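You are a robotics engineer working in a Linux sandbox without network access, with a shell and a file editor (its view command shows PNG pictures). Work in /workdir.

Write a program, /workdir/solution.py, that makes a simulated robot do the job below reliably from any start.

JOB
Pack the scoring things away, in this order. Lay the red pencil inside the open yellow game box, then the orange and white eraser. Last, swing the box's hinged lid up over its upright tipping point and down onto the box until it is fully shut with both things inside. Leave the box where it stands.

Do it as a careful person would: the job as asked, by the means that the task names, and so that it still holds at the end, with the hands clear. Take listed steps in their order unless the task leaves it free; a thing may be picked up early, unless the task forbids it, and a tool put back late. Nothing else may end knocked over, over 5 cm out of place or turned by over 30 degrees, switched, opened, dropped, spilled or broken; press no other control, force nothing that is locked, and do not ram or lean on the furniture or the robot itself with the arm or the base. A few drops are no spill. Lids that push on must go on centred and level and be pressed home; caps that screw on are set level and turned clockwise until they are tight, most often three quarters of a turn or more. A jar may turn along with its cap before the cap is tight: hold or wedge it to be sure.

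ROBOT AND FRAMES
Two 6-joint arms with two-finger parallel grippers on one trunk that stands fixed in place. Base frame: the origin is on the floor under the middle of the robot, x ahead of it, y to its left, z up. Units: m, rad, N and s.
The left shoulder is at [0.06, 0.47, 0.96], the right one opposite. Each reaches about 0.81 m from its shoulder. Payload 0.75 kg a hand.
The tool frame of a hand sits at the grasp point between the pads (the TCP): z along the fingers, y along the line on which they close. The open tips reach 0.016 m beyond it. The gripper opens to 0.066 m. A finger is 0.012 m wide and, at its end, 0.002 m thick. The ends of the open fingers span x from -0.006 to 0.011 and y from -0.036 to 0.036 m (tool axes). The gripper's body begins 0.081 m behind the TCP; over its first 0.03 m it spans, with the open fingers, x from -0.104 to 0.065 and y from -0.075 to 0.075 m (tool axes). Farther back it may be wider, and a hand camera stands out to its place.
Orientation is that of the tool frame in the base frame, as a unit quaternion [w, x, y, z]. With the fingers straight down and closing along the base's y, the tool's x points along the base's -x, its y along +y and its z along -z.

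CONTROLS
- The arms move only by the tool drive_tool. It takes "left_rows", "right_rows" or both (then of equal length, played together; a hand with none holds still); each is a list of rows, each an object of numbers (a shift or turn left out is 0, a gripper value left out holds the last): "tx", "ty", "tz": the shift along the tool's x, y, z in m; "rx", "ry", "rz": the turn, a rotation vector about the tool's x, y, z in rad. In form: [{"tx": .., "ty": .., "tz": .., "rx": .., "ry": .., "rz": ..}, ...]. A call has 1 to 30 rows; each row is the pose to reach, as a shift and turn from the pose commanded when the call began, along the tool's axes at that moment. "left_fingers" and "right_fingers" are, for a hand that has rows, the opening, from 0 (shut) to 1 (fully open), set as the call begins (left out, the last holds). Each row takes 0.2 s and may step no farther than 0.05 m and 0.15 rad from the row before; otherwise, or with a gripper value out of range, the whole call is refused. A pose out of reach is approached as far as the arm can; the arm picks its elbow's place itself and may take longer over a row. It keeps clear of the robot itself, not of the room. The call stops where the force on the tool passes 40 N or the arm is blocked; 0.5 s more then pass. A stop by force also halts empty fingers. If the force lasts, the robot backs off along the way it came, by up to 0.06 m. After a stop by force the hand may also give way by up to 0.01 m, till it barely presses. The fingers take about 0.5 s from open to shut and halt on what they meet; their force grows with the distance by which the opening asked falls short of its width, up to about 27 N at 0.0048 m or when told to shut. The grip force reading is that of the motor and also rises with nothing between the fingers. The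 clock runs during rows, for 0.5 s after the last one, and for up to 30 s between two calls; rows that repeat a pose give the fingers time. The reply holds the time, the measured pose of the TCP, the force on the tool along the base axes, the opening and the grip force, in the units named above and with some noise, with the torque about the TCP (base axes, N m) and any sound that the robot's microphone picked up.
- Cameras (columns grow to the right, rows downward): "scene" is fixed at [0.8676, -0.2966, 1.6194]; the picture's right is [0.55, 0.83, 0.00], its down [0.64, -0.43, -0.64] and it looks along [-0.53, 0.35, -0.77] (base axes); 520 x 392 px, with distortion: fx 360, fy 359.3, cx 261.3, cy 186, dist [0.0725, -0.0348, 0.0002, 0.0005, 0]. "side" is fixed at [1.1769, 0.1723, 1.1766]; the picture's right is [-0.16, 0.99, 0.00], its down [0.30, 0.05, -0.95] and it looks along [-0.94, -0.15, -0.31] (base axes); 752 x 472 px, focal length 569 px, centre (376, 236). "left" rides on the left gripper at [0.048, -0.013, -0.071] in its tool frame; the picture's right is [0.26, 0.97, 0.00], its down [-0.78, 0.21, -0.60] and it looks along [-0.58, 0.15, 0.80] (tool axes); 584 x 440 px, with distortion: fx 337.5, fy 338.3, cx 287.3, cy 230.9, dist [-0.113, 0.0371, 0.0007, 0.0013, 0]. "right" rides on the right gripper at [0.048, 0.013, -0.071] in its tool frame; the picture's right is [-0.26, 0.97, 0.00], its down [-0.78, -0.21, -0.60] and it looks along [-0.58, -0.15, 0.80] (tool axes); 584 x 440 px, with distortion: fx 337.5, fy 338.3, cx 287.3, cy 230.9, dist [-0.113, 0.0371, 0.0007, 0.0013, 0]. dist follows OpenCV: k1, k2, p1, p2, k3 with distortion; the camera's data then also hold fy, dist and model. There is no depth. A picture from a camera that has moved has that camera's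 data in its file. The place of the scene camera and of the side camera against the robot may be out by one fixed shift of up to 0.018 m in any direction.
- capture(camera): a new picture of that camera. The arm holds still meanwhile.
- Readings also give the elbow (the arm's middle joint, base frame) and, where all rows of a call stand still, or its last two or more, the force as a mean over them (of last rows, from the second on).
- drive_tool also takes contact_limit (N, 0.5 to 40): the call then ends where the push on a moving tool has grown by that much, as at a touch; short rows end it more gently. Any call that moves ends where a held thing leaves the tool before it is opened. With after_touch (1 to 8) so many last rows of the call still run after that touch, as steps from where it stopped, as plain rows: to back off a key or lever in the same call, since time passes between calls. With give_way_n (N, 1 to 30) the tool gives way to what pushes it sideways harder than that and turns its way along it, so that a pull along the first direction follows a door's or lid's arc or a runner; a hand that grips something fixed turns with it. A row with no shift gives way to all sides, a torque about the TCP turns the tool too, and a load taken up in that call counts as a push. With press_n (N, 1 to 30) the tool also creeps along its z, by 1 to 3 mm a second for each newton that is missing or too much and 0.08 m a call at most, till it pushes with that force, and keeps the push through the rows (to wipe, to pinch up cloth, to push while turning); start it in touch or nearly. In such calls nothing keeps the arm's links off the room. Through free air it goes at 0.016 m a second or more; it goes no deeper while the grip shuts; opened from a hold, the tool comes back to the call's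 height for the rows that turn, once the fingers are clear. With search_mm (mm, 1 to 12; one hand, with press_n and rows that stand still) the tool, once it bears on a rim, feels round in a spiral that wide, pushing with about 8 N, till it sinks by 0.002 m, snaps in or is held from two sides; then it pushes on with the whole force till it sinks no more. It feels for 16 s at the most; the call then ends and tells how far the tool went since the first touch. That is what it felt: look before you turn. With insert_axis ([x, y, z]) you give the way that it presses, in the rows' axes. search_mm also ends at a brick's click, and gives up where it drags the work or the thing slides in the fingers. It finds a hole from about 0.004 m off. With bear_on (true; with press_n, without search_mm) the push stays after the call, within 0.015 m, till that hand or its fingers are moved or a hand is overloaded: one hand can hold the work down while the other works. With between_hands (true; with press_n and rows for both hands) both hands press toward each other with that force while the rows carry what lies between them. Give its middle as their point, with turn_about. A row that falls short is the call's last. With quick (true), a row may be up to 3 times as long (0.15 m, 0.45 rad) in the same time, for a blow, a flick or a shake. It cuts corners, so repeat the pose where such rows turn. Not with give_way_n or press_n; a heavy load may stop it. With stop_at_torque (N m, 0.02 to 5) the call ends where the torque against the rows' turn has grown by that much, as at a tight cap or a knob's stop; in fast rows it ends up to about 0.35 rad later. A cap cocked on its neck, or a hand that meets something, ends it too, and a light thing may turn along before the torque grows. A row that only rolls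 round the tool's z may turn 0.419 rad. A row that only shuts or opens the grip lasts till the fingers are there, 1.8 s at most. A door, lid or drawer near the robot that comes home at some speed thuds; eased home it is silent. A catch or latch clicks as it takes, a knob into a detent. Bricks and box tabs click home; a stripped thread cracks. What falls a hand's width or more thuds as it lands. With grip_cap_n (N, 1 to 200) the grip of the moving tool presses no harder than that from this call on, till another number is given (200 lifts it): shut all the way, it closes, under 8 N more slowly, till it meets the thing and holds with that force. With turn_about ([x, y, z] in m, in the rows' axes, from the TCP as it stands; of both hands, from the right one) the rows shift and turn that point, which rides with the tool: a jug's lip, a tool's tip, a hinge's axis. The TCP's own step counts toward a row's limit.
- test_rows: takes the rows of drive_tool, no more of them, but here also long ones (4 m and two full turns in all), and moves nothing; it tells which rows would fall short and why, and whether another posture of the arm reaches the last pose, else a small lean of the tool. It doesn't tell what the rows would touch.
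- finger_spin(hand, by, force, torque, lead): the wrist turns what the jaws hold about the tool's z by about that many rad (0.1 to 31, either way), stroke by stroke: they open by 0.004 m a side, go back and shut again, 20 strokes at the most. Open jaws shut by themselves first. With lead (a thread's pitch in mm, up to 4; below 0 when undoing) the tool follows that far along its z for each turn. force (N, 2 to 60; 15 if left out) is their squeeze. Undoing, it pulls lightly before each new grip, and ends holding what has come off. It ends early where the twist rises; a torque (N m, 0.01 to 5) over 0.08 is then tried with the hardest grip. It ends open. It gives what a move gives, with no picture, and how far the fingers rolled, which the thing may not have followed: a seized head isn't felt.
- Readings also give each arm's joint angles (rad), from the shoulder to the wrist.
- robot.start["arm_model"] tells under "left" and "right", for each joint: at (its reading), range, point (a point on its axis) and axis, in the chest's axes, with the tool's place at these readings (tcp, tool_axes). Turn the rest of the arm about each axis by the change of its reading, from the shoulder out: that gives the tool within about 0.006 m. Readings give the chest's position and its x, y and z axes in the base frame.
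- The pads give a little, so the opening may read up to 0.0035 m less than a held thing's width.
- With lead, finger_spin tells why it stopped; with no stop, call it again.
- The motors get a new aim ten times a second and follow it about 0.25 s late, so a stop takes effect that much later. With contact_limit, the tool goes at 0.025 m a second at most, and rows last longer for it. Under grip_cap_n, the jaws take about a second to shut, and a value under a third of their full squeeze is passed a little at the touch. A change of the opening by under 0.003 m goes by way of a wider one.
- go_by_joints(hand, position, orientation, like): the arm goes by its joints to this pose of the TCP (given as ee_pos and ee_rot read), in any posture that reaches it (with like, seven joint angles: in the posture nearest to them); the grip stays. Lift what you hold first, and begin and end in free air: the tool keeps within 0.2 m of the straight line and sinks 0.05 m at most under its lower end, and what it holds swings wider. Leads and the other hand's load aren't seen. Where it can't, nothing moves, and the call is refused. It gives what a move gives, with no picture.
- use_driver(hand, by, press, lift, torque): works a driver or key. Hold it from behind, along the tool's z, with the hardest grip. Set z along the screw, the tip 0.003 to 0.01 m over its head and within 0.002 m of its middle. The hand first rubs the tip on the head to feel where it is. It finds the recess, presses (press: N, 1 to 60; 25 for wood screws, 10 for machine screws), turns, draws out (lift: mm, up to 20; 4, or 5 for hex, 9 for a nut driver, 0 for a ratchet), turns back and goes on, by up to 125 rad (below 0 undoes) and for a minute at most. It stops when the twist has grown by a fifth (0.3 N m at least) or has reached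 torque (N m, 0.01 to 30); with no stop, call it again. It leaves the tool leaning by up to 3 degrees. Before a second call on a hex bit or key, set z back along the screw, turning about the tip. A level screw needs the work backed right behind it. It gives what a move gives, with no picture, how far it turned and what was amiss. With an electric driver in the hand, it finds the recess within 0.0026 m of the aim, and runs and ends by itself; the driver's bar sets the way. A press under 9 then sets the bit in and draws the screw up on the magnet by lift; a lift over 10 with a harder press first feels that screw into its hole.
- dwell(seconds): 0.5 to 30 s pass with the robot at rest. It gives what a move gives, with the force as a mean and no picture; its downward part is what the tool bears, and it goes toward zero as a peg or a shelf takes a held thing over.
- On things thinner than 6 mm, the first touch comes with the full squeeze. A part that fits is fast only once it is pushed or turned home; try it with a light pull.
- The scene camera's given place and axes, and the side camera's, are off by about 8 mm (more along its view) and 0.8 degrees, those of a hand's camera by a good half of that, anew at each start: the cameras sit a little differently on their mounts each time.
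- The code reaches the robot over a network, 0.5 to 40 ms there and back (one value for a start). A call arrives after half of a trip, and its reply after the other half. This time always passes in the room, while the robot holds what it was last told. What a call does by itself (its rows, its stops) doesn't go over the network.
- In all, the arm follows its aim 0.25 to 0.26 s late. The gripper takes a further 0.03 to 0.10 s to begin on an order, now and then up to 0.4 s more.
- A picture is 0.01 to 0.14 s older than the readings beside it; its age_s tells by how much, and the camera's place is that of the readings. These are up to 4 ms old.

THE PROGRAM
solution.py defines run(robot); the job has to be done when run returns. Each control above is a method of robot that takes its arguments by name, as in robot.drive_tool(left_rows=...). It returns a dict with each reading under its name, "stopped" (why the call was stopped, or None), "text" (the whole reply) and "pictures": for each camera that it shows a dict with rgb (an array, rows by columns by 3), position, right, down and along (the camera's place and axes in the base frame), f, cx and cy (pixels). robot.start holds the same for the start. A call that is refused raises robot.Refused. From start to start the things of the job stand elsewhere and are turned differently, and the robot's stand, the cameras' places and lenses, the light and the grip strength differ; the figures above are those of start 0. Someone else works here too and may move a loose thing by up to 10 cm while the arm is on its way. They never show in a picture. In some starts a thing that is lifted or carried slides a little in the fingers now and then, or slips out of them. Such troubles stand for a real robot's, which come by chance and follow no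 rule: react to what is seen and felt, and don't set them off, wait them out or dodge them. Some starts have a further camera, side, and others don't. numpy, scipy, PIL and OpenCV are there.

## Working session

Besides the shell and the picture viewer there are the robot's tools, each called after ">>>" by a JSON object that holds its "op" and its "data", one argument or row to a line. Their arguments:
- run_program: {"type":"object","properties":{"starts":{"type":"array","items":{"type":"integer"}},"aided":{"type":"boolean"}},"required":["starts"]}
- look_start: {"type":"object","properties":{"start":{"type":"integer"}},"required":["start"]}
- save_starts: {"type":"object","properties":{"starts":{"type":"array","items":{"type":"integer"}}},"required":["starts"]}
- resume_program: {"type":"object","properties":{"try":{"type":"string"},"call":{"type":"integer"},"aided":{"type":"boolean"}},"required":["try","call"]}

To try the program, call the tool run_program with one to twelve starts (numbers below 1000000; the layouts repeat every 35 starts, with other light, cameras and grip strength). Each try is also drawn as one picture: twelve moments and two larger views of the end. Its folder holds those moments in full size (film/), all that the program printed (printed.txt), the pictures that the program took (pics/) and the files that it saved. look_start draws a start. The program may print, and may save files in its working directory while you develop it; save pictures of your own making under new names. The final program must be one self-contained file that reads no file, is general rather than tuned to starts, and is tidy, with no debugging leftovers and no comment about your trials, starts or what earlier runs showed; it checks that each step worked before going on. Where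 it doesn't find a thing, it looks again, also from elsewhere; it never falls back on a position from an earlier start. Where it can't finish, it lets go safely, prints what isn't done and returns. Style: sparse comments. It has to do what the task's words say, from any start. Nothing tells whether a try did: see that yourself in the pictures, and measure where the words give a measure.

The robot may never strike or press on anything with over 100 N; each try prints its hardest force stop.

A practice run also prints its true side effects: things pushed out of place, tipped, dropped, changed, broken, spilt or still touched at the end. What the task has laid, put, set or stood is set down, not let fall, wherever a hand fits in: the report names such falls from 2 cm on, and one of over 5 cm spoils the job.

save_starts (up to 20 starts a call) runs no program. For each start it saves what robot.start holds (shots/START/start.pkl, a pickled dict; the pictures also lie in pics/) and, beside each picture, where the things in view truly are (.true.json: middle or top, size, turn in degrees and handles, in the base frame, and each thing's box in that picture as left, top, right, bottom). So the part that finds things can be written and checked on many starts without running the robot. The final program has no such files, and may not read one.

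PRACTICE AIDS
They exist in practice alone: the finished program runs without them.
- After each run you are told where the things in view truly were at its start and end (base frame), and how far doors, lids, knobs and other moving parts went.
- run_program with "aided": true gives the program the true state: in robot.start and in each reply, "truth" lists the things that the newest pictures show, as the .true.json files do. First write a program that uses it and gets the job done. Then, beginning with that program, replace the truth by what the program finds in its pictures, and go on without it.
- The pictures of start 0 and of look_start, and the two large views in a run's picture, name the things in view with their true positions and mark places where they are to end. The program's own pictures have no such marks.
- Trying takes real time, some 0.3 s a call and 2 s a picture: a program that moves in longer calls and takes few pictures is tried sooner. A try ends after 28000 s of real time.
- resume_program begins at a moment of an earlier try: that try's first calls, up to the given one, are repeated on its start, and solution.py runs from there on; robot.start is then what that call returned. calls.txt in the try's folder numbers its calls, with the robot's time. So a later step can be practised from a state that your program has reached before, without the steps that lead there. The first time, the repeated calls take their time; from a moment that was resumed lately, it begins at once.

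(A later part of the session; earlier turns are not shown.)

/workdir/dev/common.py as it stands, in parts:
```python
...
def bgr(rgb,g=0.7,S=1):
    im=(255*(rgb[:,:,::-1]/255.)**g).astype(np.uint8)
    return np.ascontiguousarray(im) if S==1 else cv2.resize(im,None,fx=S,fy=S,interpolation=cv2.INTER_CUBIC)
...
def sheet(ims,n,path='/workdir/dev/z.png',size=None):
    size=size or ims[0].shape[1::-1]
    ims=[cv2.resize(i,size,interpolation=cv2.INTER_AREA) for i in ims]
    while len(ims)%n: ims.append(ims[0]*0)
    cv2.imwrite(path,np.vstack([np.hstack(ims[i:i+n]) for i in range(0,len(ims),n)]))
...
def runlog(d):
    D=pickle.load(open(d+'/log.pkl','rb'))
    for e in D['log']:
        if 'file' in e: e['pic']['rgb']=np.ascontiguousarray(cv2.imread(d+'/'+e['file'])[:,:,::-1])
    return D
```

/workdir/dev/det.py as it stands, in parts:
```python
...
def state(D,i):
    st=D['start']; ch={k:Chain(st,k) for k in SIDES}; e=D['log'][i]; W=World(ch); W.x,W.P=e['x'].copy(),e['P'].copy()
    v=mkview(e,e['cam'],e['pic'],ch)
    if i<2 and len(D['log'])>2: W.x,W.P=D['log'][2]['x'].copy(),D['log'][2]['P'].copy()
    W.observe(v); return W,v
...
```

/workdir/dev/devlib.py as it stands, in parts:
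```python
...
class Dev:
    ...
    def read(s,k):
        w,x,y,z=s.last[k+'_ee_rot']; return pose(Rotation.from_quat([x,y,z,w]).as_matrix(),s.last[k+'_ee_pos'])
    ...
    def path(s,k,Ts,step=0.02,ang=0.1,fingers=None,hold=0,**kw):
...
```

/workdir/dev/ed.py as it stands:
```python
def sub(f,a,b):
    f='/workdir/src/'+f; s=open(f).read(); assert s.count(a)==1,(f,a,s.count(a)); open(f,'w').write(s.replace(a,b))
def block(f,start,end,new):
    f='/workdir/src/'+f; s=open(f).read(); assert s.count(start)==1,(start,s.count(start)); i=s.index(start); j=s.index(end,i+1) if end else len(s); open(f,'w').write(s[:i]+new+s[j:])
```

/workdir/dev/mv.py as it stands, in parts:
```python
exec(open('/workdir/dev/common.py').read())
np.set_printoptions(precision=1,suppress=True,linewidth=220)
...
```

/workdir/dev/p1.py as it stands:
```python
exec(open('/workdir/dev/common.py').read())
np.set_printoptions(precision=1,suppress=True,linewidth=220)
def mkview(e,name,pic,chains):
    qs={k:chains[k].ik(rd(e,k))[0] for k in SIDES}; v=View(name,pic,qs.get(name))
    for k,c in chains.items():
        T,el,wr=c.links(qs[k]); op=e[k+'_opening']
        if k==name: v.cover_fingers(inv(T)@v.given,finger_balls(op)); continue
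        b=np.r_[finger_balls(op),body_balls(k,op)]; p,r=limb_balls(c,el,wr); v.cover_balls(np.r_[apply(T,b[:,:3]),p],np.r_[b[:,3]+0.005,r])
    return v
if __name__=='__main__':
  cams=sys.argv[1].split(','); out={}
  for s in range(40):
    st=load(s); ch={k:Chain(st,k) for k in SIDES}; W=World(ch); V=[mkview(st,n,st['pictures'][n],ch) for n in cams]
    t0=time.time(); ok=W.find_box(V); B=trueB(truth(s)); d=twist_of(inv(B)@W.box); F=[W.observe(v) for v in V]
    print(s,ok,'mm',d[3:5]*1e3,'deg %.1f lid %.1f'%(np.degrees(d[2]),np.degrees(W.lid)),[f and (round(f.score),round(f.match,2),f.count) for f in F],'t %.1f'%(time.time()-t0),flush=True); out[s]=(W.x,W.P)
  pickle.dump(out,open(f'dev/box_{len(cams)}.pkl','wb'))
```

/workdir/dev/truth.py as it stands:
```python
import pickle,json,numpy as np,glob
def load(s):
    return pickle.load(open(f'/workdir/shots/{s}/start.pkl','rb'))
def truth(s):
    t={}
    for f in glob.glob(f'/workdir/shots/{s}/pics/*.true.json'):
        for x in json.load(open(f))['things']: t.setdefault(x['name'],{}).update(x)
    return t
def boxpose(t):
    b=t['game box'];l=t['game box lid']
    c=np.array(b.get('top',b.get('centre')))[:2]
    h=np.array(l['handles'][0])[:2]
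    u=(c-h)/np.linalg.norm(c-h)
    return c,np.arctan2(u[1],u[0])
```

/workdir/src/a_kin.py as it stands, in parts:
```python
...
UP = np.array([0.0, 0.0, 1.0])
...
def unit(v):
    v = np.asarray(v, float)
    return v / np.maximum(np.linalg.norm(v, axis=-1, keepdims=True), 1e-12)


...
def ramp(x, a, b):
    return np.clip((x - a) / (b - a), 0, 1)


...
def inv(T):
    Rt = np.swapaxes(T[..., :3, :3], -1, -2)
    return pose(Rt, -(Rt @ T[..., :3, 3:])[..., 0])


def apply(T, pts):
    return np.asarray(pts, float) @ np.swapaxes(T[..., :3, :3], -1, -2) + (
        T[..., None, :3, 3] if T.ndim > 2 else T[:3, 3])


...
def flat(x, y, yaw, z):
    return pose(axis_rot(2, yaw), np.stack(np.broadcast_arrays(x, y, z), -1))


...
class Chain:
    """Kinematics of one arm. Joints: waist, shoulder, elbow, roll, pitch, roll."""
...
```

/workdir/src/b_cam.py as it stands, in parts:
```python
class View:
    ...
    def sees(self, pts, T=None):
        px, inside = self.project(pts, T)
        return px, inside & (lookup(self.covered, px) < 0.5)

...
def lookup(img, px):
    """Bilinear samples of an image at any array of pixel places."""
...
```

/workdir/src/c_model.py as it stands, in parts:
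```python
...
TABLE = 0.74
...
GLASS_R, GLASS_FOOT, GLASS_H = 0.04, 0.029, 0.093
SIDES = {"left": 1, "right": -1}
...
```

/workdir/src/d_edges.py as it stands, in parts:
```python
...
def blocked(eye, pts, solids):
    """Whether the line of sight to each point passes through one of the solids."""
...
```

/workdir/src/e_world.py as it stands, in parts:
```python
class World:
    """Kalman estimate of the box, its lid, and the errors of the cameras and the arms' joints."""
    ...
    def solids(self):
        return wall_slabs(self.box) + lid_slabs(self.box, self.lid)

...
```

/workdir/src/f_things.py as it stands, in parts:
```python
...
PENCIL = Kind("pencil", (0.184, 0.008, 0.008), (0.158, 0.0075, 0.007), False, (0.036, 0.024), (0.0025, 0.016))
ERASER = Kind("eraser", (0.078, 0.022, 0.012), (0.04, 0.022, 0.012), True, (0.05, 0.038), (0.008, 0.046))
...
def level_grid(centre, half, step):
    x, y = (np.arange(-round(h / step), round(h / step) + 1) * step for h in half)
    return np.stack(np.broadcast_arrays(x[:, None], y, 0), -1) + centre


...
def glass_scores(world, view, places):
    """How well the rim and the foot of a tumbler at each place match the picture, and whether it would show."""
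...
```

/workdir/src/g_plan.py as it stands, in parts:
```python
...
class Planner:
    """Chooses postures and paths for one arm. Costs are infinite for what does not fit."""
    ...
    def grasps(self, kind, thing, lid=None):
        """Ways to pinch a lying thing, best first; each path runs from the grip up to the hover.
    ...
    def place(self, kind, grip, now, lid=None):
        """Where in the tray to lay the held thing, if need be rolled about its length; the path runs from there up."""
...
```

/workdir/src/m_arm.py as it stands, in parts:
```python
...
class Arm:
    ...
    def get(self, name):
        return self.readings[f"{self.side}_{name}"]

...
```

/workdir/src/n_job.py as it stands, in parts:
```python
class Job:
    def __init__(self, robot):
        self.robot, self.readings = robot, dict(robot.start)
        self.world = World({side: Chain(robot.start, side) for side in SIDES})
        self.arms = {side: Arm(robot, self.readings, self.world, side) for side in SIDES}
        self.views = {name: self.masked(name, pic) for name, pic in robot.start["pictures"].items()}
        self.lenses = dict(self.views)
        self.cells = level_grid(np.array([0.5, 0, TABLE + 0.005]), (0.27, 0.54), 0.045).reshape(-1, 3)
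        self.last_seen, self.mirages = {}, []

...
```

```bash
cd /workdir; cp -r src old/src4; cat dev/common.py; cat > dev/q6.py <<'E'
exec(open('/workdir/dev/q1.py').read().split("if __name__=='__main__':\n  for s in range(int")[0])
D=pickle.load(open('runs/012_start45/log.pkl','rb')); e=D['log'][14]; st=D['start']
ch={k:Chain(st,k) for k in SIDES}; W=World(ch); W.x=e['x'].copy(); W.laid={PENCIL:e['laid']['pencil']}
P=Planner(W,'left'); th=flat(0.687,0.255,np.radians(-64),TABLE)
print(ch['left'].low,ch['left'].high)
for laid in (W.laid,{}):
  W.laid=laid; seen=set()
  for g in P.grasps(ERASER,th):
    key=round(g.pitch,2)
    if key in seen: continue
    seen.add(key); pl=P.place(ERASER,g.grip,g.path[-1]); print(len(laid),key,round(g.cost,2),g.path[0],pl.cost,None if pl.spot is None else apply(inv(W.box),pl.spot[:3,3]))
E
OMP_NUM_THREADS=1 python3 dev/q6.py
```

```text
import pickle,itertools,sys,glob,json,time
sys.path.insert(0,'/workdir/dev')
from truth import *
from scipy.optimize import least_squares
for _f in sorted(glob.glob('/workdir/src/*.py')): exec(compile(open(_f).read(),_f,'exec'))
def rd(e,k):
    w,x,y,z=e[k+'_ee_rot']; return pose(Rotation.from_quat([x,y,z,w]).as_matrix(),e[k+'_ee_pos'])
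def bgr(rgb,g=0.7,S=1):
    im=(255*(rgb[:,:,::-1]/255.)**g).astype(np.uint8)
    return np.ascontiguousarray(im) if S==1 else cv2.resize(im,None,fx=S,fy=S,interpolation=cv2.INTER_CUBIC)
def seg(im,v,a,b,col=(0,255,0),S=1,T=None):
    p,ok=v.project(np.linspace(a,b,20),T); p=(p+0.5)*S-0.5
    for i in range(19):
        if ok[i] and ok[i+1]: cv2.line(im,tuple((p[i]*16).astype(int)),tuple((p[i+1]*16).astype(int)),col,1,cv2.LINE_AA,4)
def cuboid(im,v,lo,hi,M=np.eye(4),**k):
    P=apply(M,np.array(list(itertools.product(*zip(lo,hi)))))
    for i in range(8):
        for b in(1,2,4):
            if not i&b: seg(im,v,P[i],P[i|b],**k)
def sheet(ims,n,path='/workdir/dev/z.png',size=None):
    size=size or ims[0].shape[1::-1]
    ims=[cv2.resize(i,size,interpolation=cv2.INTER_AREA) for i in ims]
    while len(ims)%n: ims.append(ims[0]*0)
    cv2.imwrite(path,np.vstack([np.hstack(ims[i:i+n]) for i in range(0,len(ims),n)]))
def trueB(t):
    c,a=boxpose(t); R=axis_rot(2,a); return pose(R,np.r_[c,0.74]-0.14*R[:,0])

def runlog(d):
    D=pickle.load(open(d+'/log.pkl','rb'))
    for e in D['log']:
        if 'file' in e: e['pic']['rgb']=np.ascontiguousarray(cv2.imread(d+'/'+e['file'])[:,:,::-1])
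    return D
[-3.05 -1.82  0.4  -3.05  0.15 -3.05] [3.05 1.22 3.11 3.05 2.2  3.05]
1 0.52 1.62 [-0.23  1.07  0.92 -0.45  0.74 -1.94] inf None
1 -0.52 1.65 [-0.24  1.08  0.9  -0.44  0.75  1.19] inf None
1 -0.7 1.8 [-0.19  1.05  1.03 -0.8   0.65  1.54] inf None
1 0.7 2.25 [-0.19  1.05  1.04 -0.81  0.65 -1.58] inf None
1 0.35 2.62 [-0.32  1.11  0.78 -0.03  0.87 -2.6 ] inf None
1 -0.35 2.74 [-0.33  1.13  0.74 -0.03  0.89  0.53] inf None
1 -0.87 2.91 [-0.15  1.06  1.1  -1.18  0.66  1.91] inf None
0 0.52 1.62 [-0.23  1.07  0.92 -0.45  0.74 -1.94] 1.7121110464450569 [0.19 0.02 0.  ]
0 -0.52 1.65 [-0.24  1.08  0.9  -0.44  0.75  1.19] 1.7526285732570392 [0.19 0.02 0.  ]
0 -0.7 1.8 [-0.19  1.05  1.03 -0.8   0.65  1.54] 2.458690543279303 [0.21 0.02 0.  ]
0 0.7 2.25 [-0.19  1.05  1.04 -0.81  0.65 -1.58] 2.127316904290349 [0.22 0.   0.  ]
0 0.35 2.62 [-0.32  1.11  0.78 -0.03  0.87 -2.6 ] 1.9156744124240384 [0.19 0.02 0.  ]
0 -0.35 2.74 [-0.33  1.13  0.74 -0.03  0.89  0.53] 1.9265879814789861 [0.19 0.02 0.  ]
0 -0.87 2.91 [-0.15  1.06  1.1  -1.18  0.66  1.91] inf None
```

```bash
cd /workdir; ls runs/012_start45 | tail -8; ls runs/012_start45/film; ls runs/012_start33 | tail -8; grep -v "observe\|route \|believed" runs/012_start33/printed.txt | cut -c1-200
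```

```text
c038.png
calls.txt
film
film.png
log.pkl
pics
printed.txt
solution.py
00_0s.png
01_20s.png
02_59s.png
03_86s.png
04_115s.png
05_146s.png
06_203s.png
07_252s.png
08_313s.png
09_388s.png
10_533s.png
11_611s.png
c031.png
calls.txt
film
film.png
log.pkl
pics
printed.txt
solution.py
#4 t7 find_box [[scene, side]] -> True  box 0.435 0.100 284.4 lid 149.8 c001
#8 t20 locate [pencil] -> (0.494 -0.333 0.740 99) 
#8 t20 choose [pencil, (0.494 -0.333 0.740 99)] -> [2.6152, right, grasp(c1.01 pitch -10 open 0.036)] 
#11 t25 sightings [right, pencil, [0.494, -0.333, 0.74], [0.1700, 0.1700]] -> [(0.493 -0.338 0.740 99) s0.49 v0.83] 
#23 t38 touch_down [0.7400] -> 0.7424 
#23 t38 settle [right, 0.7400] -> 0.0024 
#25 t42 pick [right, pencil, (0.494 -0.333 0.740 99), grasp(c1.01 pitch -10 open 0.036)] -> (0.002 0.000 0.017 180) 
#25 t42 place [pencil, (0.002 0.000 0.017 180), [0.381, 0.62, 1.604, -0.196, 0.964, 1.914]] -> place(c0.66 (0.418 -0.041 0.744 104)) 
#43 t69 touch_down [0.7440] -> 0.7439 
#45 t72 lay [right, pencil, (0.494 -0.333 0.740 99), (0.002 0.000 0.017 180)] -> True 
#48 t76 locate [pencil] -> (0.414 -0.045 0.744 104) 
#56 t99 locate [eraser] -> (0.412 0.161 0.740 92) 
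#56 t99 choose [eraser, (0.412 0.161 0.740 92)] -> [1.7453, left, grasp(c0.67 pitch 30 open 0.050)] 
#56 t99 best_swing [1.7453] -> [left, swing(c0.79 e-1 f-1 [[2.62, 0.49, -0.24, 0.24], [1.75, 0.49, 0.24, 0.2]])] 
#58 t107 best_swing [1.7453] -> [left, swing(c0.78 e-1 f-1 [[2.62, 0.63, 0.0, 0.2], [1.75, 0.49, 0.24, 0.2]])] 
#70 t132 find_lid [[scene, side]] -> True  box 0.429 0.106 283.5 lid 99.9 c014
#70 t132 swing [1.7453] -> None 
#73 t140 locate [eraser] -> (0.414 0.167 0.740 102) 
#73 t140 choose [eraser, (0.414 0.167 0.740 102)] -> [1.7467, left, grasp(c0.64 pitch 30 open 0.050)] 
#77 t159 sightings [left, eraser, [0.414, 0.166, 0.74], [0.1700, 0.1700]] -> [(0.493 0.197 0.740 102) s0.39 v0.49] 
eraser: the eraser has moved
#81 t165 locate [eraser] -> (0.491 0.191 0.740 102) 
#81 t165 choose [eraser, (0.491 0.191 0.740 102)] -> [1.7491, left, grasp(c0.58 pitch 30 open 0.050)] 
#84 t173 sightings [left, eraser, [0.492, 0.19, 0.74], [0.1700, 0.1700]] -> [(0.491 0.195 0.740 102) s0.89 v1.00] 
#98 t187 touch_down [0.7400] -> 0.7430 
#98 t187 settle [left, 0.7400] -> 0.0030 
#100 t191 pick [left, eraser, (0.491 0.191 0.740 102), grasp(c0.58 pitch 30 open 0.050)] -> (0.001 0.000 0.018 180) 
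#100 t191 place [eraser, (0.001 0.000 0.018 180), [-0.389, 0.621, 1.707, -0.761, 0.643, -1.591]] -> place(cinf None) 
#100 t191 aside [eraser, (0.001 0.000 0.018 180), [0.492, 0.19, 0.74], [-0.389, 0.621, 1.707, -0.761, 0.643, -1.591]] -> place(c3.48 (0.611 0.310 0.740 120)) 
#115 t208 touch_down [0.7400] -> 0.7418 
#117 t211 lay [left, eraser, (0.491 0.191 0.740 102), (0.001 0.000 0.018 180)] -> False 
#120 t214 locate [eraser] -> (0.609 0.309 0.740 122) 
#120 t214 choose [eraser, (0.609 0.309 0.740 122)] -> [2.6180, left, grasp(c1.23 pitch -20 open 0.050)] 
#120 t214 best_swing [2.6180] -> [left, swing(c0.77 e-1 f-1 [[1.75, 0.35, 0.24, 0.2], [2.62, 0.49, -0.24, 0.24]])] 
#122 t222 best_swing [2.6180] -> [left, swing(c0.77 e-1 f-1 [[1.75, 0.35, 0.24, 0.2], [2.62, 0.49, -0.24, 0.24]])] 
#134 t250 find_lid [[scene, side]] -> True  box 0.430 0.104 283.5 lid 149.9 c023
#134 t250 swing [2.6180] -> None 
#137 t260 locate [eraser] -> (0.607 0.310 0.740 122) 
#137 t260 choose [eraser, (0.607 0.310 0.740 122)] -> [2.6171, left, grasp(c1.24 pitch -20 open 0.050)] 
#140 t268 sightings [left, eraser, [0.607, 0.31, 0.74], [0.1700, 0.1700]] -> [(0.607 0.307 0.740 120) s0.76 v1.00] 
#154 t282 touch_down [0.7400] -> 0.7418 
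#154 t282 settle [left, 0.7400] -> 0.0018 
#156 t286 pick [left, eraser, (0.607 0.310 0.740 122), grasp(c1.24 pitch -20 open 0.050)] -> (0.003 0.000 0.017 -180) 
#156 t286 place [eraser, (0.003 0.000 0.017 -180), [-0.195, 0.805, 1.266, -0.348, 0.862, 1.048]] -> place(c0.70 (0.473 0.022 0.744 -62)) 
#172 t307 touch_down [0.7440] -> 0.7453 
#174 t310 lay [left, eraser, (0.607 0.310 0.740 122), (0.003 0.000 0.017 -180)] -> True 
#177 t316 locate [eraser] -> (0.471 0.024 0.744 -64) 
#177 t316 best_swing [0] -> [right, swing(c1.00 e-1 f-1 [[2.62, 0.49, -0.49, 0.12], [0.11, 0.63, 0.49, 0.24]])] 
#177 t316 best_swing [0] -> [right, swing(c1.00 e-1 f-1 [[2.62, 0.49, -0.49, 0.12], [0.11, 0.63, 0.49, 0.24]])] 
#180 t327 best_swing [0] -> [right, swing(c1.00 e-1 f-1 [[2.61, 0.49, -0.49, 0.12], [0.11, 0.63, 0.49, 0.24]])] 
   #192 g/swing/follow/send heard: click
#194 t366 find_lid [[scene, side]] -> True  box 0.436 0.105 282.7 lid -0.8 c030
#194 t366 swing [0] -> None 
#212 t391 touch_down [0.7770, 2] -> 0.7785 
#216 t399 press [] -> True 
END t 406.9 calls 218 pics 32 cpu 58
```

```bash
cd /workdir; cat > dev/z1.py <<'E'
exec(open('/workdir/dev/common.py').read())
ims=[]
for s in (7,10,11,17,30,32,33,0,16):
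    st=load(s); im=bgr(st['pictures']['scene']['rgb']); cv2.putText(im,str(s),(5,25),0,0.8,(0,255,0),2); ims.append(im)
sheet(ims,3,'/workdir/pics/m.png')
t=truth(33); print({k:(np.round(v['centre'],3).tolist(),v.get('size')) for k,v in t.items()})
for s in range(35):
    t=truth(s); print(s,{k:np.round(v['centre'][:2],2).tolist() for k,v in t.items()},list(load(s)['pictures']).count('side'))
E
python3 dev/z1.py; cat dev/truth.py
```

```text
import pickle,json,numpy as np,glob
def load(s):
    return pickle.load(open(f'/workdir/shots/{s}/start.pkl','rb'))
def truth(s):
    t={}
    for f in glob.glob(f'/workdir/shots/{s}/pics/*.true.json'):
        for x in json.load(open(f))['things']: t.setdefault(x['name'],{}).update(x)
    return t
def boxpose(t):
    b=t['game box'];l=t['game box lid']
    c=np.array(b.get('top',b.get('centre')))[:2]
    h=np.array(l['handles'][0])[:2]
    u=(c-h)/np.linalg.norm(c-h)
    return c,np.arctan2(u[1],u[0])Traceback (most recent call last):
  File "/workdir/dev/z1.py", line 6, in <module>
    t=truth(33); print({k:(np.round(v['centre'],3).tolist(),v.get('size')) for k,v in t.items()})
                                    ~^^^^^^^^^^
KeyError: 'centre'
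```

View /workdir/pics/m.png

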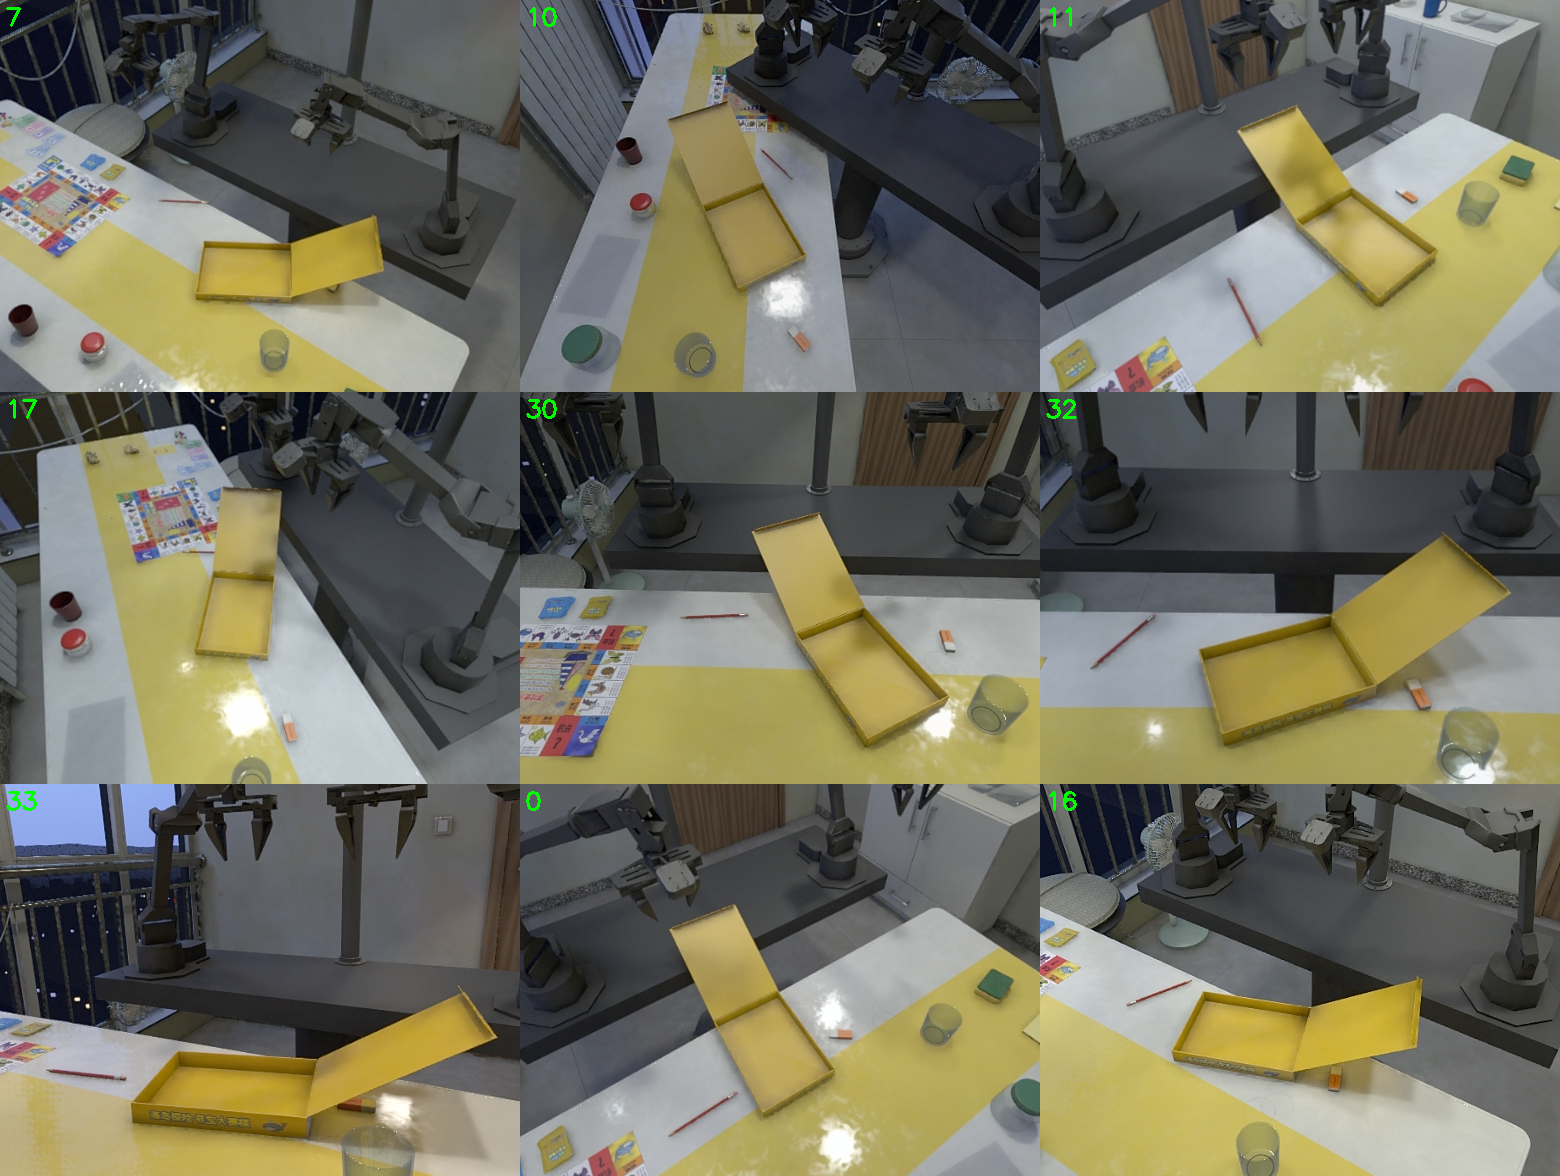

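```bash
cd /workdir; cat dev/mkset.py; cat > dev/g1.py <<'E'
exec(open('/workdir/dev/det.py').read().split("if __name__=='__main__':\n    ims")[0])
import os
for run in sys.argv[1:]:
    if os.path.exists(f'cache/views_{run}.pkl'): continue
    D=runlog('runs/'+run); out=[]
    for i,e in enumerate(D['log']):
        if 'x' not in e: continue
        W,v=state(D,i); out.append((i,e['tag'],W.x.copy(),v.T.copy()))
    pickle.dump(out,open(f'cache/views_{run}.pkl','wb')); print(run,len(out),flush=True)
E
export OMP_NUM_THREADS=1; time (ls runs | grep -E '^01[012]' | xargs -P2 -n1 python3 dev/g1.py)
```

```text
# caches posed views with labels
import re,os
exec(open('/workdir/dev/det.py').read().split("if __name__=='__main__':\n    ims")[0])
for run in sys.argv[1:]:
    if os.path.exists(f'cache/{run}.pkl'): continue
    D=runlog('runs/'+run); ev=[]; s=int(run.split('start')[1])%35; t=truth(s)
    for l in open(f'runs/{run}/printed.txt'):
        m=re.match(r'#(\d+) t\d+ locate \[(\w+)\] -> \((\S+) (\S+)',l)
        if m: ev.append((int(m[1]),m[2],np.array([float(m[3]),float(m[4])])))
        m=re.match(r'#(\d+) t\d+ pick \[\w+, (\w+)',l)
        if m: ev.append((int(m[1]),m[2],None))
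    out=[]
    for i,e in enumerate(D['log'][:45]):
        if i<2: continue
        W,v=state(D,i); lab={}
        for k in('pencil','eraser'):
            E=[x for x in ev if x[1]==k]; after=[x for x in E if x[0]>=e['n']]; before=[x for x in E if x[0]<e['n']]
            lab[k]=after[0][2] if after and after[0][2] is not None else before[-1][2] if before else np.array(t[k]['centre'][:2])
        out.append(dict(run=run,i=i,cam=e['cam'],tag=e['tag'],x=W.x,T=v.T,covered=np.packbits(v.covered>0.5),pic={k:x for k,x in e['pic'].items() if k!='rgb'},joints=v.joints,lab=lab))
    pickle.dump(out,open(f'cache/{run}.pkl','wb'))
010_start12 20
011_start0 22
011_start29 20
011_start7 34
012_start0 17
012_start33 32
012_start36 17
012_start45 39
011_start33 171
012_start48 29
012_start49 23
012_start52 17
012_start51 31
012_start53 19
012_start55 37
012_start59 21
012_start67 21
real	0m50.398s
user	1m31.619s
sys	0m5.119s
```

```bash
cd /workdir; cat > dev/g2.py <<'E'
exec(open('/workdir/dev/det.py').read().split("if __name__=='__main__':\n    ims")[0])
def views(run,limit=40):
    D=runlog('runs/'+run); st=D['start']; ch={k:Chain(st,k) for k in SIDES}
    for i,tag,x,T in pickle.load(open(f'cache/views_{run}.pkl','rb'))[:limit]:
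        e=D['log'][i]; W=World(ch); W.x=x; v=mkview(e,e['cam'],e['pic'],ch); v.T=T; yield i,tag,W,v
if __name__=='__main__':
  G=level_grid(np.array([0.6,0,TABLE]),(0.3,0.6),0.008)
  for run in sys.argv[1:]:
    o=[];A=[]
    for i,tag,W,v in views(run):
        sc,sh=glass_scores(W,v,G); A.append((i,v.name,tag,sc,sh,v.T))
        k=np.unravel_index(sc.argmax(),sc.shape); o.append('%d%s:%.2f(%.2f,%.2f)'%(i,v.name[:2] if v.name[0]=='s' else v.name[0].upper(),sc[k],*G[k][:2]))
    pickle.dump(A,open(f'cache/glass_{run}.pkl','wb'))
    seen=set(); print(run,' '.join(x for x,a in zip(o,A) if a[1] in SIDES and a[3].max()>0.36 or a[0] in(2,3)),flush=True)
E
export OMP_NUM_THREADS=1; time (ls runs | grep -E '^01[012]' | xargs -P2 -n1 python3 dev/g2.py)
```

```text
010_start12 2sc:0.34(0.45,-0.44) 3si:0.40(0.54,-0.36)
011_start0 2sc:0.57(0.66,0.30) 3si:0.31(0.34,0.32)
011_start29 2sc:0.30(0.49,-0.52) 3si:0.37(0.52,-0.37) 5L:0.41(0.69,0.41) 8R:0.52(0.40,0.18)
011_start33 2sc:0.35(0.51,0.06) 3si:0.40(0.64,0.25) 12L:0.50(0.63,0.25) 13L:0.39(0.63,0.25) 17L:0.61(0.63,0.26) 18L:0.53(0.64,0.26) 34L:0.54(0.64,0.26) 39L:0.64(0.64,0.26)
011_start7 2sc:0.56(0.63,0.26) 3si:0.39(0.69,-0.52) 26L:0.40(0.63,0.25) 33R:0.43(0.63,0.25)
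012_start0 2sc:0.57(0.66,0.30) 3si:0.31(0.34,0.32)
012_start36 2sc:0.61(0.90,0.09) 3si:0.34(0.79,-0.29)
012_start33 2sc:0.35(0.51,0.06) 3si:0.40(0.64,0.25) 9L:0.45(0.52,-0.38) 12L:0.40(0.50,-0.22) 15L:0.48(0.63,0.26) 19L:0.43(0.64,0.25) 21L:0.41(0.64,0.25) 24L:0.38(0.64,0.25)
012_start48 2sc:0.55(0.85,0.09) 3si:0.32(0.86,0.11)
012_start45 2sc:0.48(0.74,-0.38) 3si:0.40(0.38,-0.50)
012_start49 2sc:0.33(0.62,0.35) 3si:0.43(0.46,-0.43) 19R:0.36(0.44,-0.52)
012_start51 2sc:0.21(0.43,-0.22) 3si:0.46(0.69,0.20) 13L:0.37(0.57,-0.26) 19L:0.50(0.68,0.20) 26R:0.52(0.68,0.20) 30R:0.48(0.68,0.20)
012_start52 2sc:0.29(0.38,-0.42) 3si:0.46(0.49,-0.31)
012_start53 2sc:0.24(0.31,-0.09) 3si:0.36(0.46,-0.43) 6R:0.37(0.50,0.30) 14R:0.39(0.63,0.35)
012_start55 2sc:0.36(0.62,0.58) 3si:0.28(0.45,-0.43) 15L:0.40(0.63,0.35) 16L:0.60(0.63,0.36)
012_start59 2sc:0.59(0.86,0.16) 3si:0.34(0.58,0.02)
012_start67 2sc:0.34(0.55,-0.58) 3si:0.33(0.44,-0.54) 13L:0.42(0.63,0.26) 16R:0.43(0.65,0.25)
real	0m55.476s
user	1m28.074s
sys	0m17.101s
```

```bash
cd /workdir; cat > dev/g3.py <<'E'
exec(open('/workdir/dev/g2.py').read().split("if __name__=='__main__':\n  G=")[0])
TRUE={'011_start0':(.66,.30),'011_start29':(.69,.41),'011_start7':(.63,.255),'012_start33':(.635,.255),'012_start51':(.68,.2),'012_start53':(.63,.35),'012_start55':(.63,.355),'012_start67':(.635,.255),'012_start49':(.62,.35),'012_start48':(.85,.09)}
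if __name__=='__main__':
  ims=[]
  for run,g in TRUE.items():
    n=0
    for i,tag,W,v in views(run):
        if v.name not in SIDES and i not in(2,3): continue
        c=np.r_[g,TABLE+0.046]; px,ok=v.sees(c[None])
        if not ok[0] or blocked(v.T[:3,3],c[None],W.solids())[0] or n>=7: continue
        n+=1; d=np.linalg.norm(v.T[:3,3]-c); r=v.f[0]*0.085/d; S=75/r
        im=cv2.warpAffine(bgr(v.rgb,0.9),np.array([[S,0,75-S*px[0,0]],[0,S,75-S*px[0,1]]]),(150,150),flags=cv2.INTER_CUBIC)
        sc=glass_scores(W,v,level_grid(np.r_[g,TABLE],(.02,.02),.004))[0].max()
        cv2.putText(im,'%s/%d %.2f'%(run[9:],i,sc),(2,12),0,0.42,(0,0,255),1); ims.append(im)
  sheet(ims,10,'/workdir/pics/m.png')
E
OMP_NUM_THREADS=1 python3 dev/g3.py
```

```text
(no output)
```

View /workdir/pics/m.png

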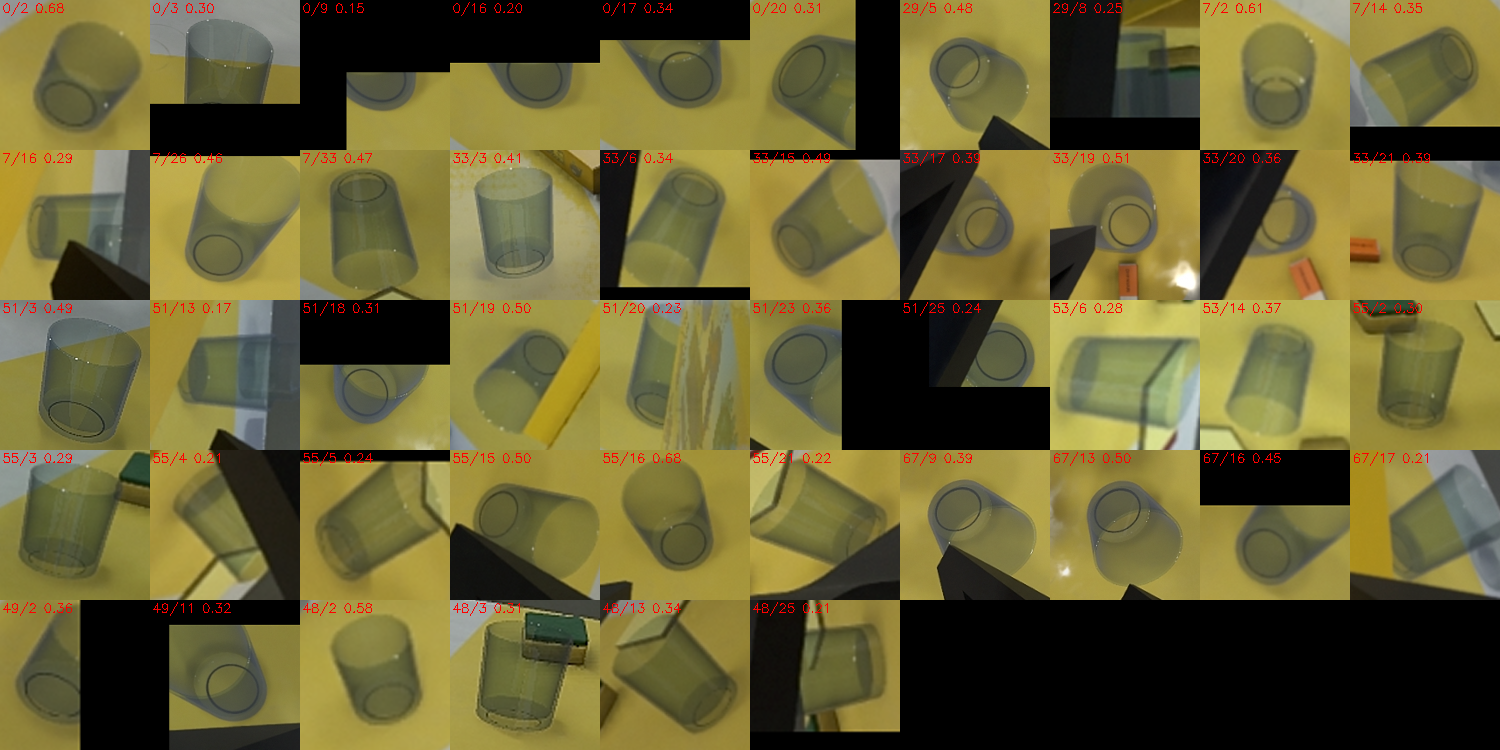

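```bash
cd /workdir; python3 - <<'E'
exec(open('dev/ed.py').read())
block('f_things.py','def glass_scores(',None,'''def glass_evidence(world, view, places):
    """For each place, how far the picture speaks for a tumbler there: an outline that is darker and bluer inside."""
    eye = view.T[:3, 3]
    near = unit((eye - places) * [1, 1, 0])[..., None, :]
    across = np.cross(UP, near)
    a, s = np.linspace(-1.3, 1.3, 7)[:, None], np.linspace(0.1, 0.9, 5)[:, None]
    arc, waist = np.cos(a) * near + np.sin(a) * across, GLASS_FOOT + s * (GLASS_R - GLASS_FOOT)
    outline = np.concatenate([GLASS_FOOT * arc - GLASS_H / 2 * UP, GLASS_H / 2 * UP - GLASS_R * arc]
                             + [k * waist * across + (s - 0.5) * GLASS_H * UP for k in (1, -1)], -2)
    middle = places[..., None, :] + GLASS_H / 2 * UP
    (outer, seen), (inner, also) = view.sees(middle + 1.13 * outline), view.sees(middle + 0.87 * outline)
    seen &= also & ~blocked(eye, middle + outline, world.solids()[:-1])
    r, _, b = np.moveaxis(lookup(view.log, outer) - lookup(view.log, inner), -1, 0)
    tinted = ramp(r, 0.02, 0.09) * ramp(r - b, 0, 0.04) * ramp(r, 1.1, 0.8)
    return ((tinted - 0.5) * seen).mean(-1) * 2
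''')
E
cat > dev/g4.py <<'E'
exec(open('/workdir/dev/g3.py').read().split("if __name__=='__main__':\n  ims")[0])
G=level_grid(np.array([0.6,0,TABLE]),(0.3,0.6),0.008)
for run in sys.argv[1:]:
    o=[];A=[];t0=time.time()
    for i,tag,W,v in views(run):
        sc=glass_evidence(W,v,G); A.append((i,v.name,tag,sc,v.T))
        k=np.unravel_index(sc.argmax(),sc.shape); o.append('%d%s:%.2f(%.2f,%.2f)'%(i,v.name[:2] if v.name[0]=='s' else v.name[0].upper(),sc[k],*G[k][:2]))
    pickle.dump(A,open(f'cache/glass_{run}.pkl','wb'))
    print(run,TRUE.get(run),'t%.2f'%((time.time()-t0)/len(A)),' '.join(x for x,a in zip(o,A) if a[1] in SIDES and a[3].max()>0.3 or a[0] in(2,3)),flush=True)
E
export OMP_NUM_THREADS=1; time (ls runs | grep -E '^01[012]' | xargs -P2 -n1 python3 dev/g4.py)
```

```text
010_start12 None t0.25 2sc:0.27(0.55,-0.46) 3si:0.39(0.37,-0.54) 9L:0.33(0.63,0.44) 10L:0.38(0.62,0.44) 16R:0.57(0.63,0.44) 19L:0.37(0.35,0.10)
011_start0 (0.66, 0.3) t0.26 2sc:1.00(0.67,0.29) 3si:0.30(0.68,0.30) 10L:0.42(0.70,0.31) 11L:0.33(0.67,0.30) 14L:0.46(0.68,0.30) 16L:0.50(0.67,0.30) 17L:0.62(0.67,0.30) 18L:0.46(0.67,0.30) 20L:0.57(0.67,0.30) 21L:0.38(0.69,0.30)
011_start29 (0.69, 0.41) t0.25 2sc:0.09(0.78,-0.34) 3si:0.47(0.70,-0.34) 5L:0.92(0.68,0.42) 8R:0.36(0.69,0.46) 15L:0.42(0.70,0.41)
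011_start33 None t0.27 2sc:0.38(0.38,-0.56) 3si:0.75(0.64,0.26) 10R:0.46(0.62,0.23) 12L:0.79(0.63,0.25) 13L:0.33(0.63,0.26) 16L:0.33(0.63,0.25) 17L:1.00(0.63,0.26) 18L:0.75(0.63,0.26) 31L:0.42(0.62,0.25) 33R:0.79(0.63,0.25) 34L:1.00(0.63,0.26) 37R:0.35(0.50,0.12) 38R:0.79(0.63,0.24) 39L:1.00(0.64,0.26)
011_start7 (0.63, 0.255) t0.25 2sc:1.00(0.64,0.26) 3si:0.38(0.69,-0.52) 14L:0.58(0.62,0.26) 23L:0.33(0.62,0.25) 26L:0.88(0.62,0.25) 33R:0.92(0.62,0.24)
012_start0 None t0.25 2sc:1.00(0.67,0.29) 3si:0.31(0.68,0.30) 10L:0.33(0.69,0.31)
012_start36 None t0.25 2sc:0.96(0.90,0.10) 3si:0.52(0.90,0.10) 12R:0.52(0.90,0.09)
012_start33 (0.635, 0.255) t0.25 2sc:0.37(0.38,-0.56) 3si:0.75(0.64,0.26) 6R:0.71(0.62,0.25) 11L:0.34(0.86,0.22) 15L:0.46(0.63,0.26) 17L:0.51(0.62,0.26) 19L:0.59(0.63,0.25) 20L:0.58(0.63,0.25) 21L:0.62(0.64,0.25) 24L:0.70(0.63,0.26) 27R:0.50(0.66,0.17) 28R:0.34(0.62,0.18)
012_start48 (0.85, 0.09) t0.25 2sc:1.00(0.84,0.10) 3si:0.58(0.82,0.06) 6R:0.38(0.82,0.07) 13R:0.89(0.85,0.09) 25R:0.53(0.79,0.06)
012_start45 None t0.26 2sc:0.25(0.89,0.12) 3si:0.14(0.89,-0.26) 4R:0.62(0.86,0.10) 11L:0.50(0.86,0.13) 15L:0.46(0.87,0.13)
012_start49 (0.62, 0.35) t0.25 2sc:0.58(0.62,0.34) 3si:0.12(0.61,0.35) 8R:0.33(0.62,0.35) 11L:0.54(0.62,0.35) 15R:0.46(0.60,0.32) 22L:0.40(0.34,0.11)
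012_start51 (0.68, 0.2) t0.25 2sc:0.04(0.31,0.30) 3si:0.82(0.70,0.19) 13L:0.36(0.70,0.20) 18L:0.46(0.67,0.21) 19L:1.00(0.69,0.20) 20L:0.42(0.67,0.21) 23L:0.46(0.67,0.21) 25L:0.33(0.67,0.20) 26R:1.00(0.68,0.20) 27R:0.51(0.69,0.21) 30R:1.00(0.67,0.19)
012_start52 None t0.25 2sc:0.09(0.68,-0.32) 3si:0.23(0.59,0.49) 4R:0.33(0.58,0.47)
012_start53 (0.63, 0.35) t0.25 2sc:0.25(0.62,0.34) 3si:0.04(0.58,-0.48) 6R:0.50(0.63,0.36) 14R:1.00(0.63,0.34) 15R:0.38(0.64,0.35)
012_start59 None t0.25 2sc:0.93(0.86,0.16) 3si:0.31(0.86,0.16) 8R:0.42(0.86,0.15) 11L:0.46(0.84,0.17) 13L:0.46(0.84,0.16) 15L:0.42(0.86,0.16) 16L:0.46(0.85,0.16)
012_start55 (0.63, 0.355) t0.25 2sc:0.88(0.62,0.34) 3si:0.56(0.62,0.34) 4R:0.33(0.62,0.34) 5R:0.62(0.63,0.36) 11R:0.33(0.62,0.33) 15L:0.71(0.63,0.36) 16L:0.82(0.62,0.35) 32R:0.77(0.63,0.35)
012_start67 (0.635, 0.255) t0.23 2sc:0.33(0.62,0.25) 3si:0.25(0.62,0.25) 9L:0.54(0.62,0.26) 11L:0.42(0.62,0.25) 13L:0.84(0.63,0.26) 16R:0.71(0.64,0.24) 20R:0.32(0.85,0.22)
real	1m0.640s
user	1m46.078s
sys	0m9.084s
```

```bash
cd /workdir; cat > dev/g5.py <<'E'
exec(open('/workdir/dev/common.py').read())
G=level_grid(np.array([0.6,0,TABLE]),(0.3,0.6),0.008)
for f in sorted(glob.glob('cache/glass_*.pkl')):
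    A=pickle.load(open(f,'rb')); E={}; o=[]; last=None
    for i,name,tag,sc,T in A:
        sc=sc.astype(np.float32); sc=(cv2.dilate(sc,np.ones((3,3)))*2+sc)/3
        E[name if name not in SIDES else i]=sc; S=sum(E.values()); pk=[]
        while S.max()>float(sys.argv[1]):
            k=np.unravel_index(S.argmax(),S.shape); pk.append((round(G[k][0],2),round(G[k][1],2),round(float(S[k]),1))); S=np.where(np.linalg.norm(G-G[k],axis=-1)<0.09,0,S)
        if i>2 and (last is None or len(pk)!=len(last) or any(abs(a[0]-b[0])+abs(a[1]-b[1])>0.025 for a,b in zip(pk,last))): o.append('%d%s:%s'%(i,name[0],' '.join('(%.2f,%.2f|%.1f)'%p for p in pk))); last=pk
    print(f[12:-4],'  '.join(o))
E
python3 dev/g5.py 0.45
```

```text
010_start12 3s:  9l:(0.63,0.44|0.7)
011_start0 3s:(0.67,0.30|1.3)  14l:(0.68,0.30|2.6) (0.90,0.28|0.6)  15l:(0.68,0.30|2.9) (0.63,-0.46|0.6) (0.90,0.28|0.6)  18l:(0.68,0.30|4.2) (0.90,0.28|0.9) (0.63,-0.46|0.6)  20l:(0.68,0.30|4.7) (0.90,0.28|1.2) (0.73,-0.46|0.7) (0.63,-0.46|0.6)
011_start29 3s:(0.69,0.41|0.5)
011_start33 3s:(0.64,0.26|0.8)  9s:(0.63,0.26|1.0) (0.69,-0.52|0.5)  13l:(0.63,0.26|2.4)
011_start7 3s:(0.64,0.26|1.3)
012_start0 3s:(0.67,0.30|1.3)
012_start33 3s:(0.64,0.26|0.8)  11l:(0.63,0.26|1.7) (0.86,0.23|0.5)  12l:(0.63,0.26|2.0)  19l:(0.63,0.26|3.6) (0.86,0.23|0.7)  20l:(0.63,0.26|4.1) (0.86,0.23|0.7) (0.62,0.48|0.5)
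012_start36 3s:(0.90,0.09|1.3)
012_start45 3s:  4r:(0.88,0.11|0.9)
012_start48 3s:(0.85,0.09|1.5)  26s:(0.83,0.08|3.0)
012_start49 3s:(0.62,0.34|0.7)
012_start51 3s:(0.70,0.19|0.8)  18l:(0.68,0.21|1.3)  19l:(0.69,0.20|2.2) (0.73,-0.57|0.5)  20l:(0.69,0.20|2.5) (0.73,-0.57|0.6) (0.67,0.43|0.6)  22s:(0.69,0.20|2.4) (0.66,0.43|0.7) (0.73,-0.57|0.6)
012_start52 3s:  4r:(0.59,0.49|0.5)  8s:  9l:(0.58,0.50|0.6)
012_start53 3s:  6r:(0.62,0.34|0.7)
012_start55 3s:(0.62,0.34|1.4)  8s:(0.63,0.36|1.7)
012_start59 3s:(0.86,0.16|1.2)
012_start67 3s:(0.62,0.25|0.6)
```

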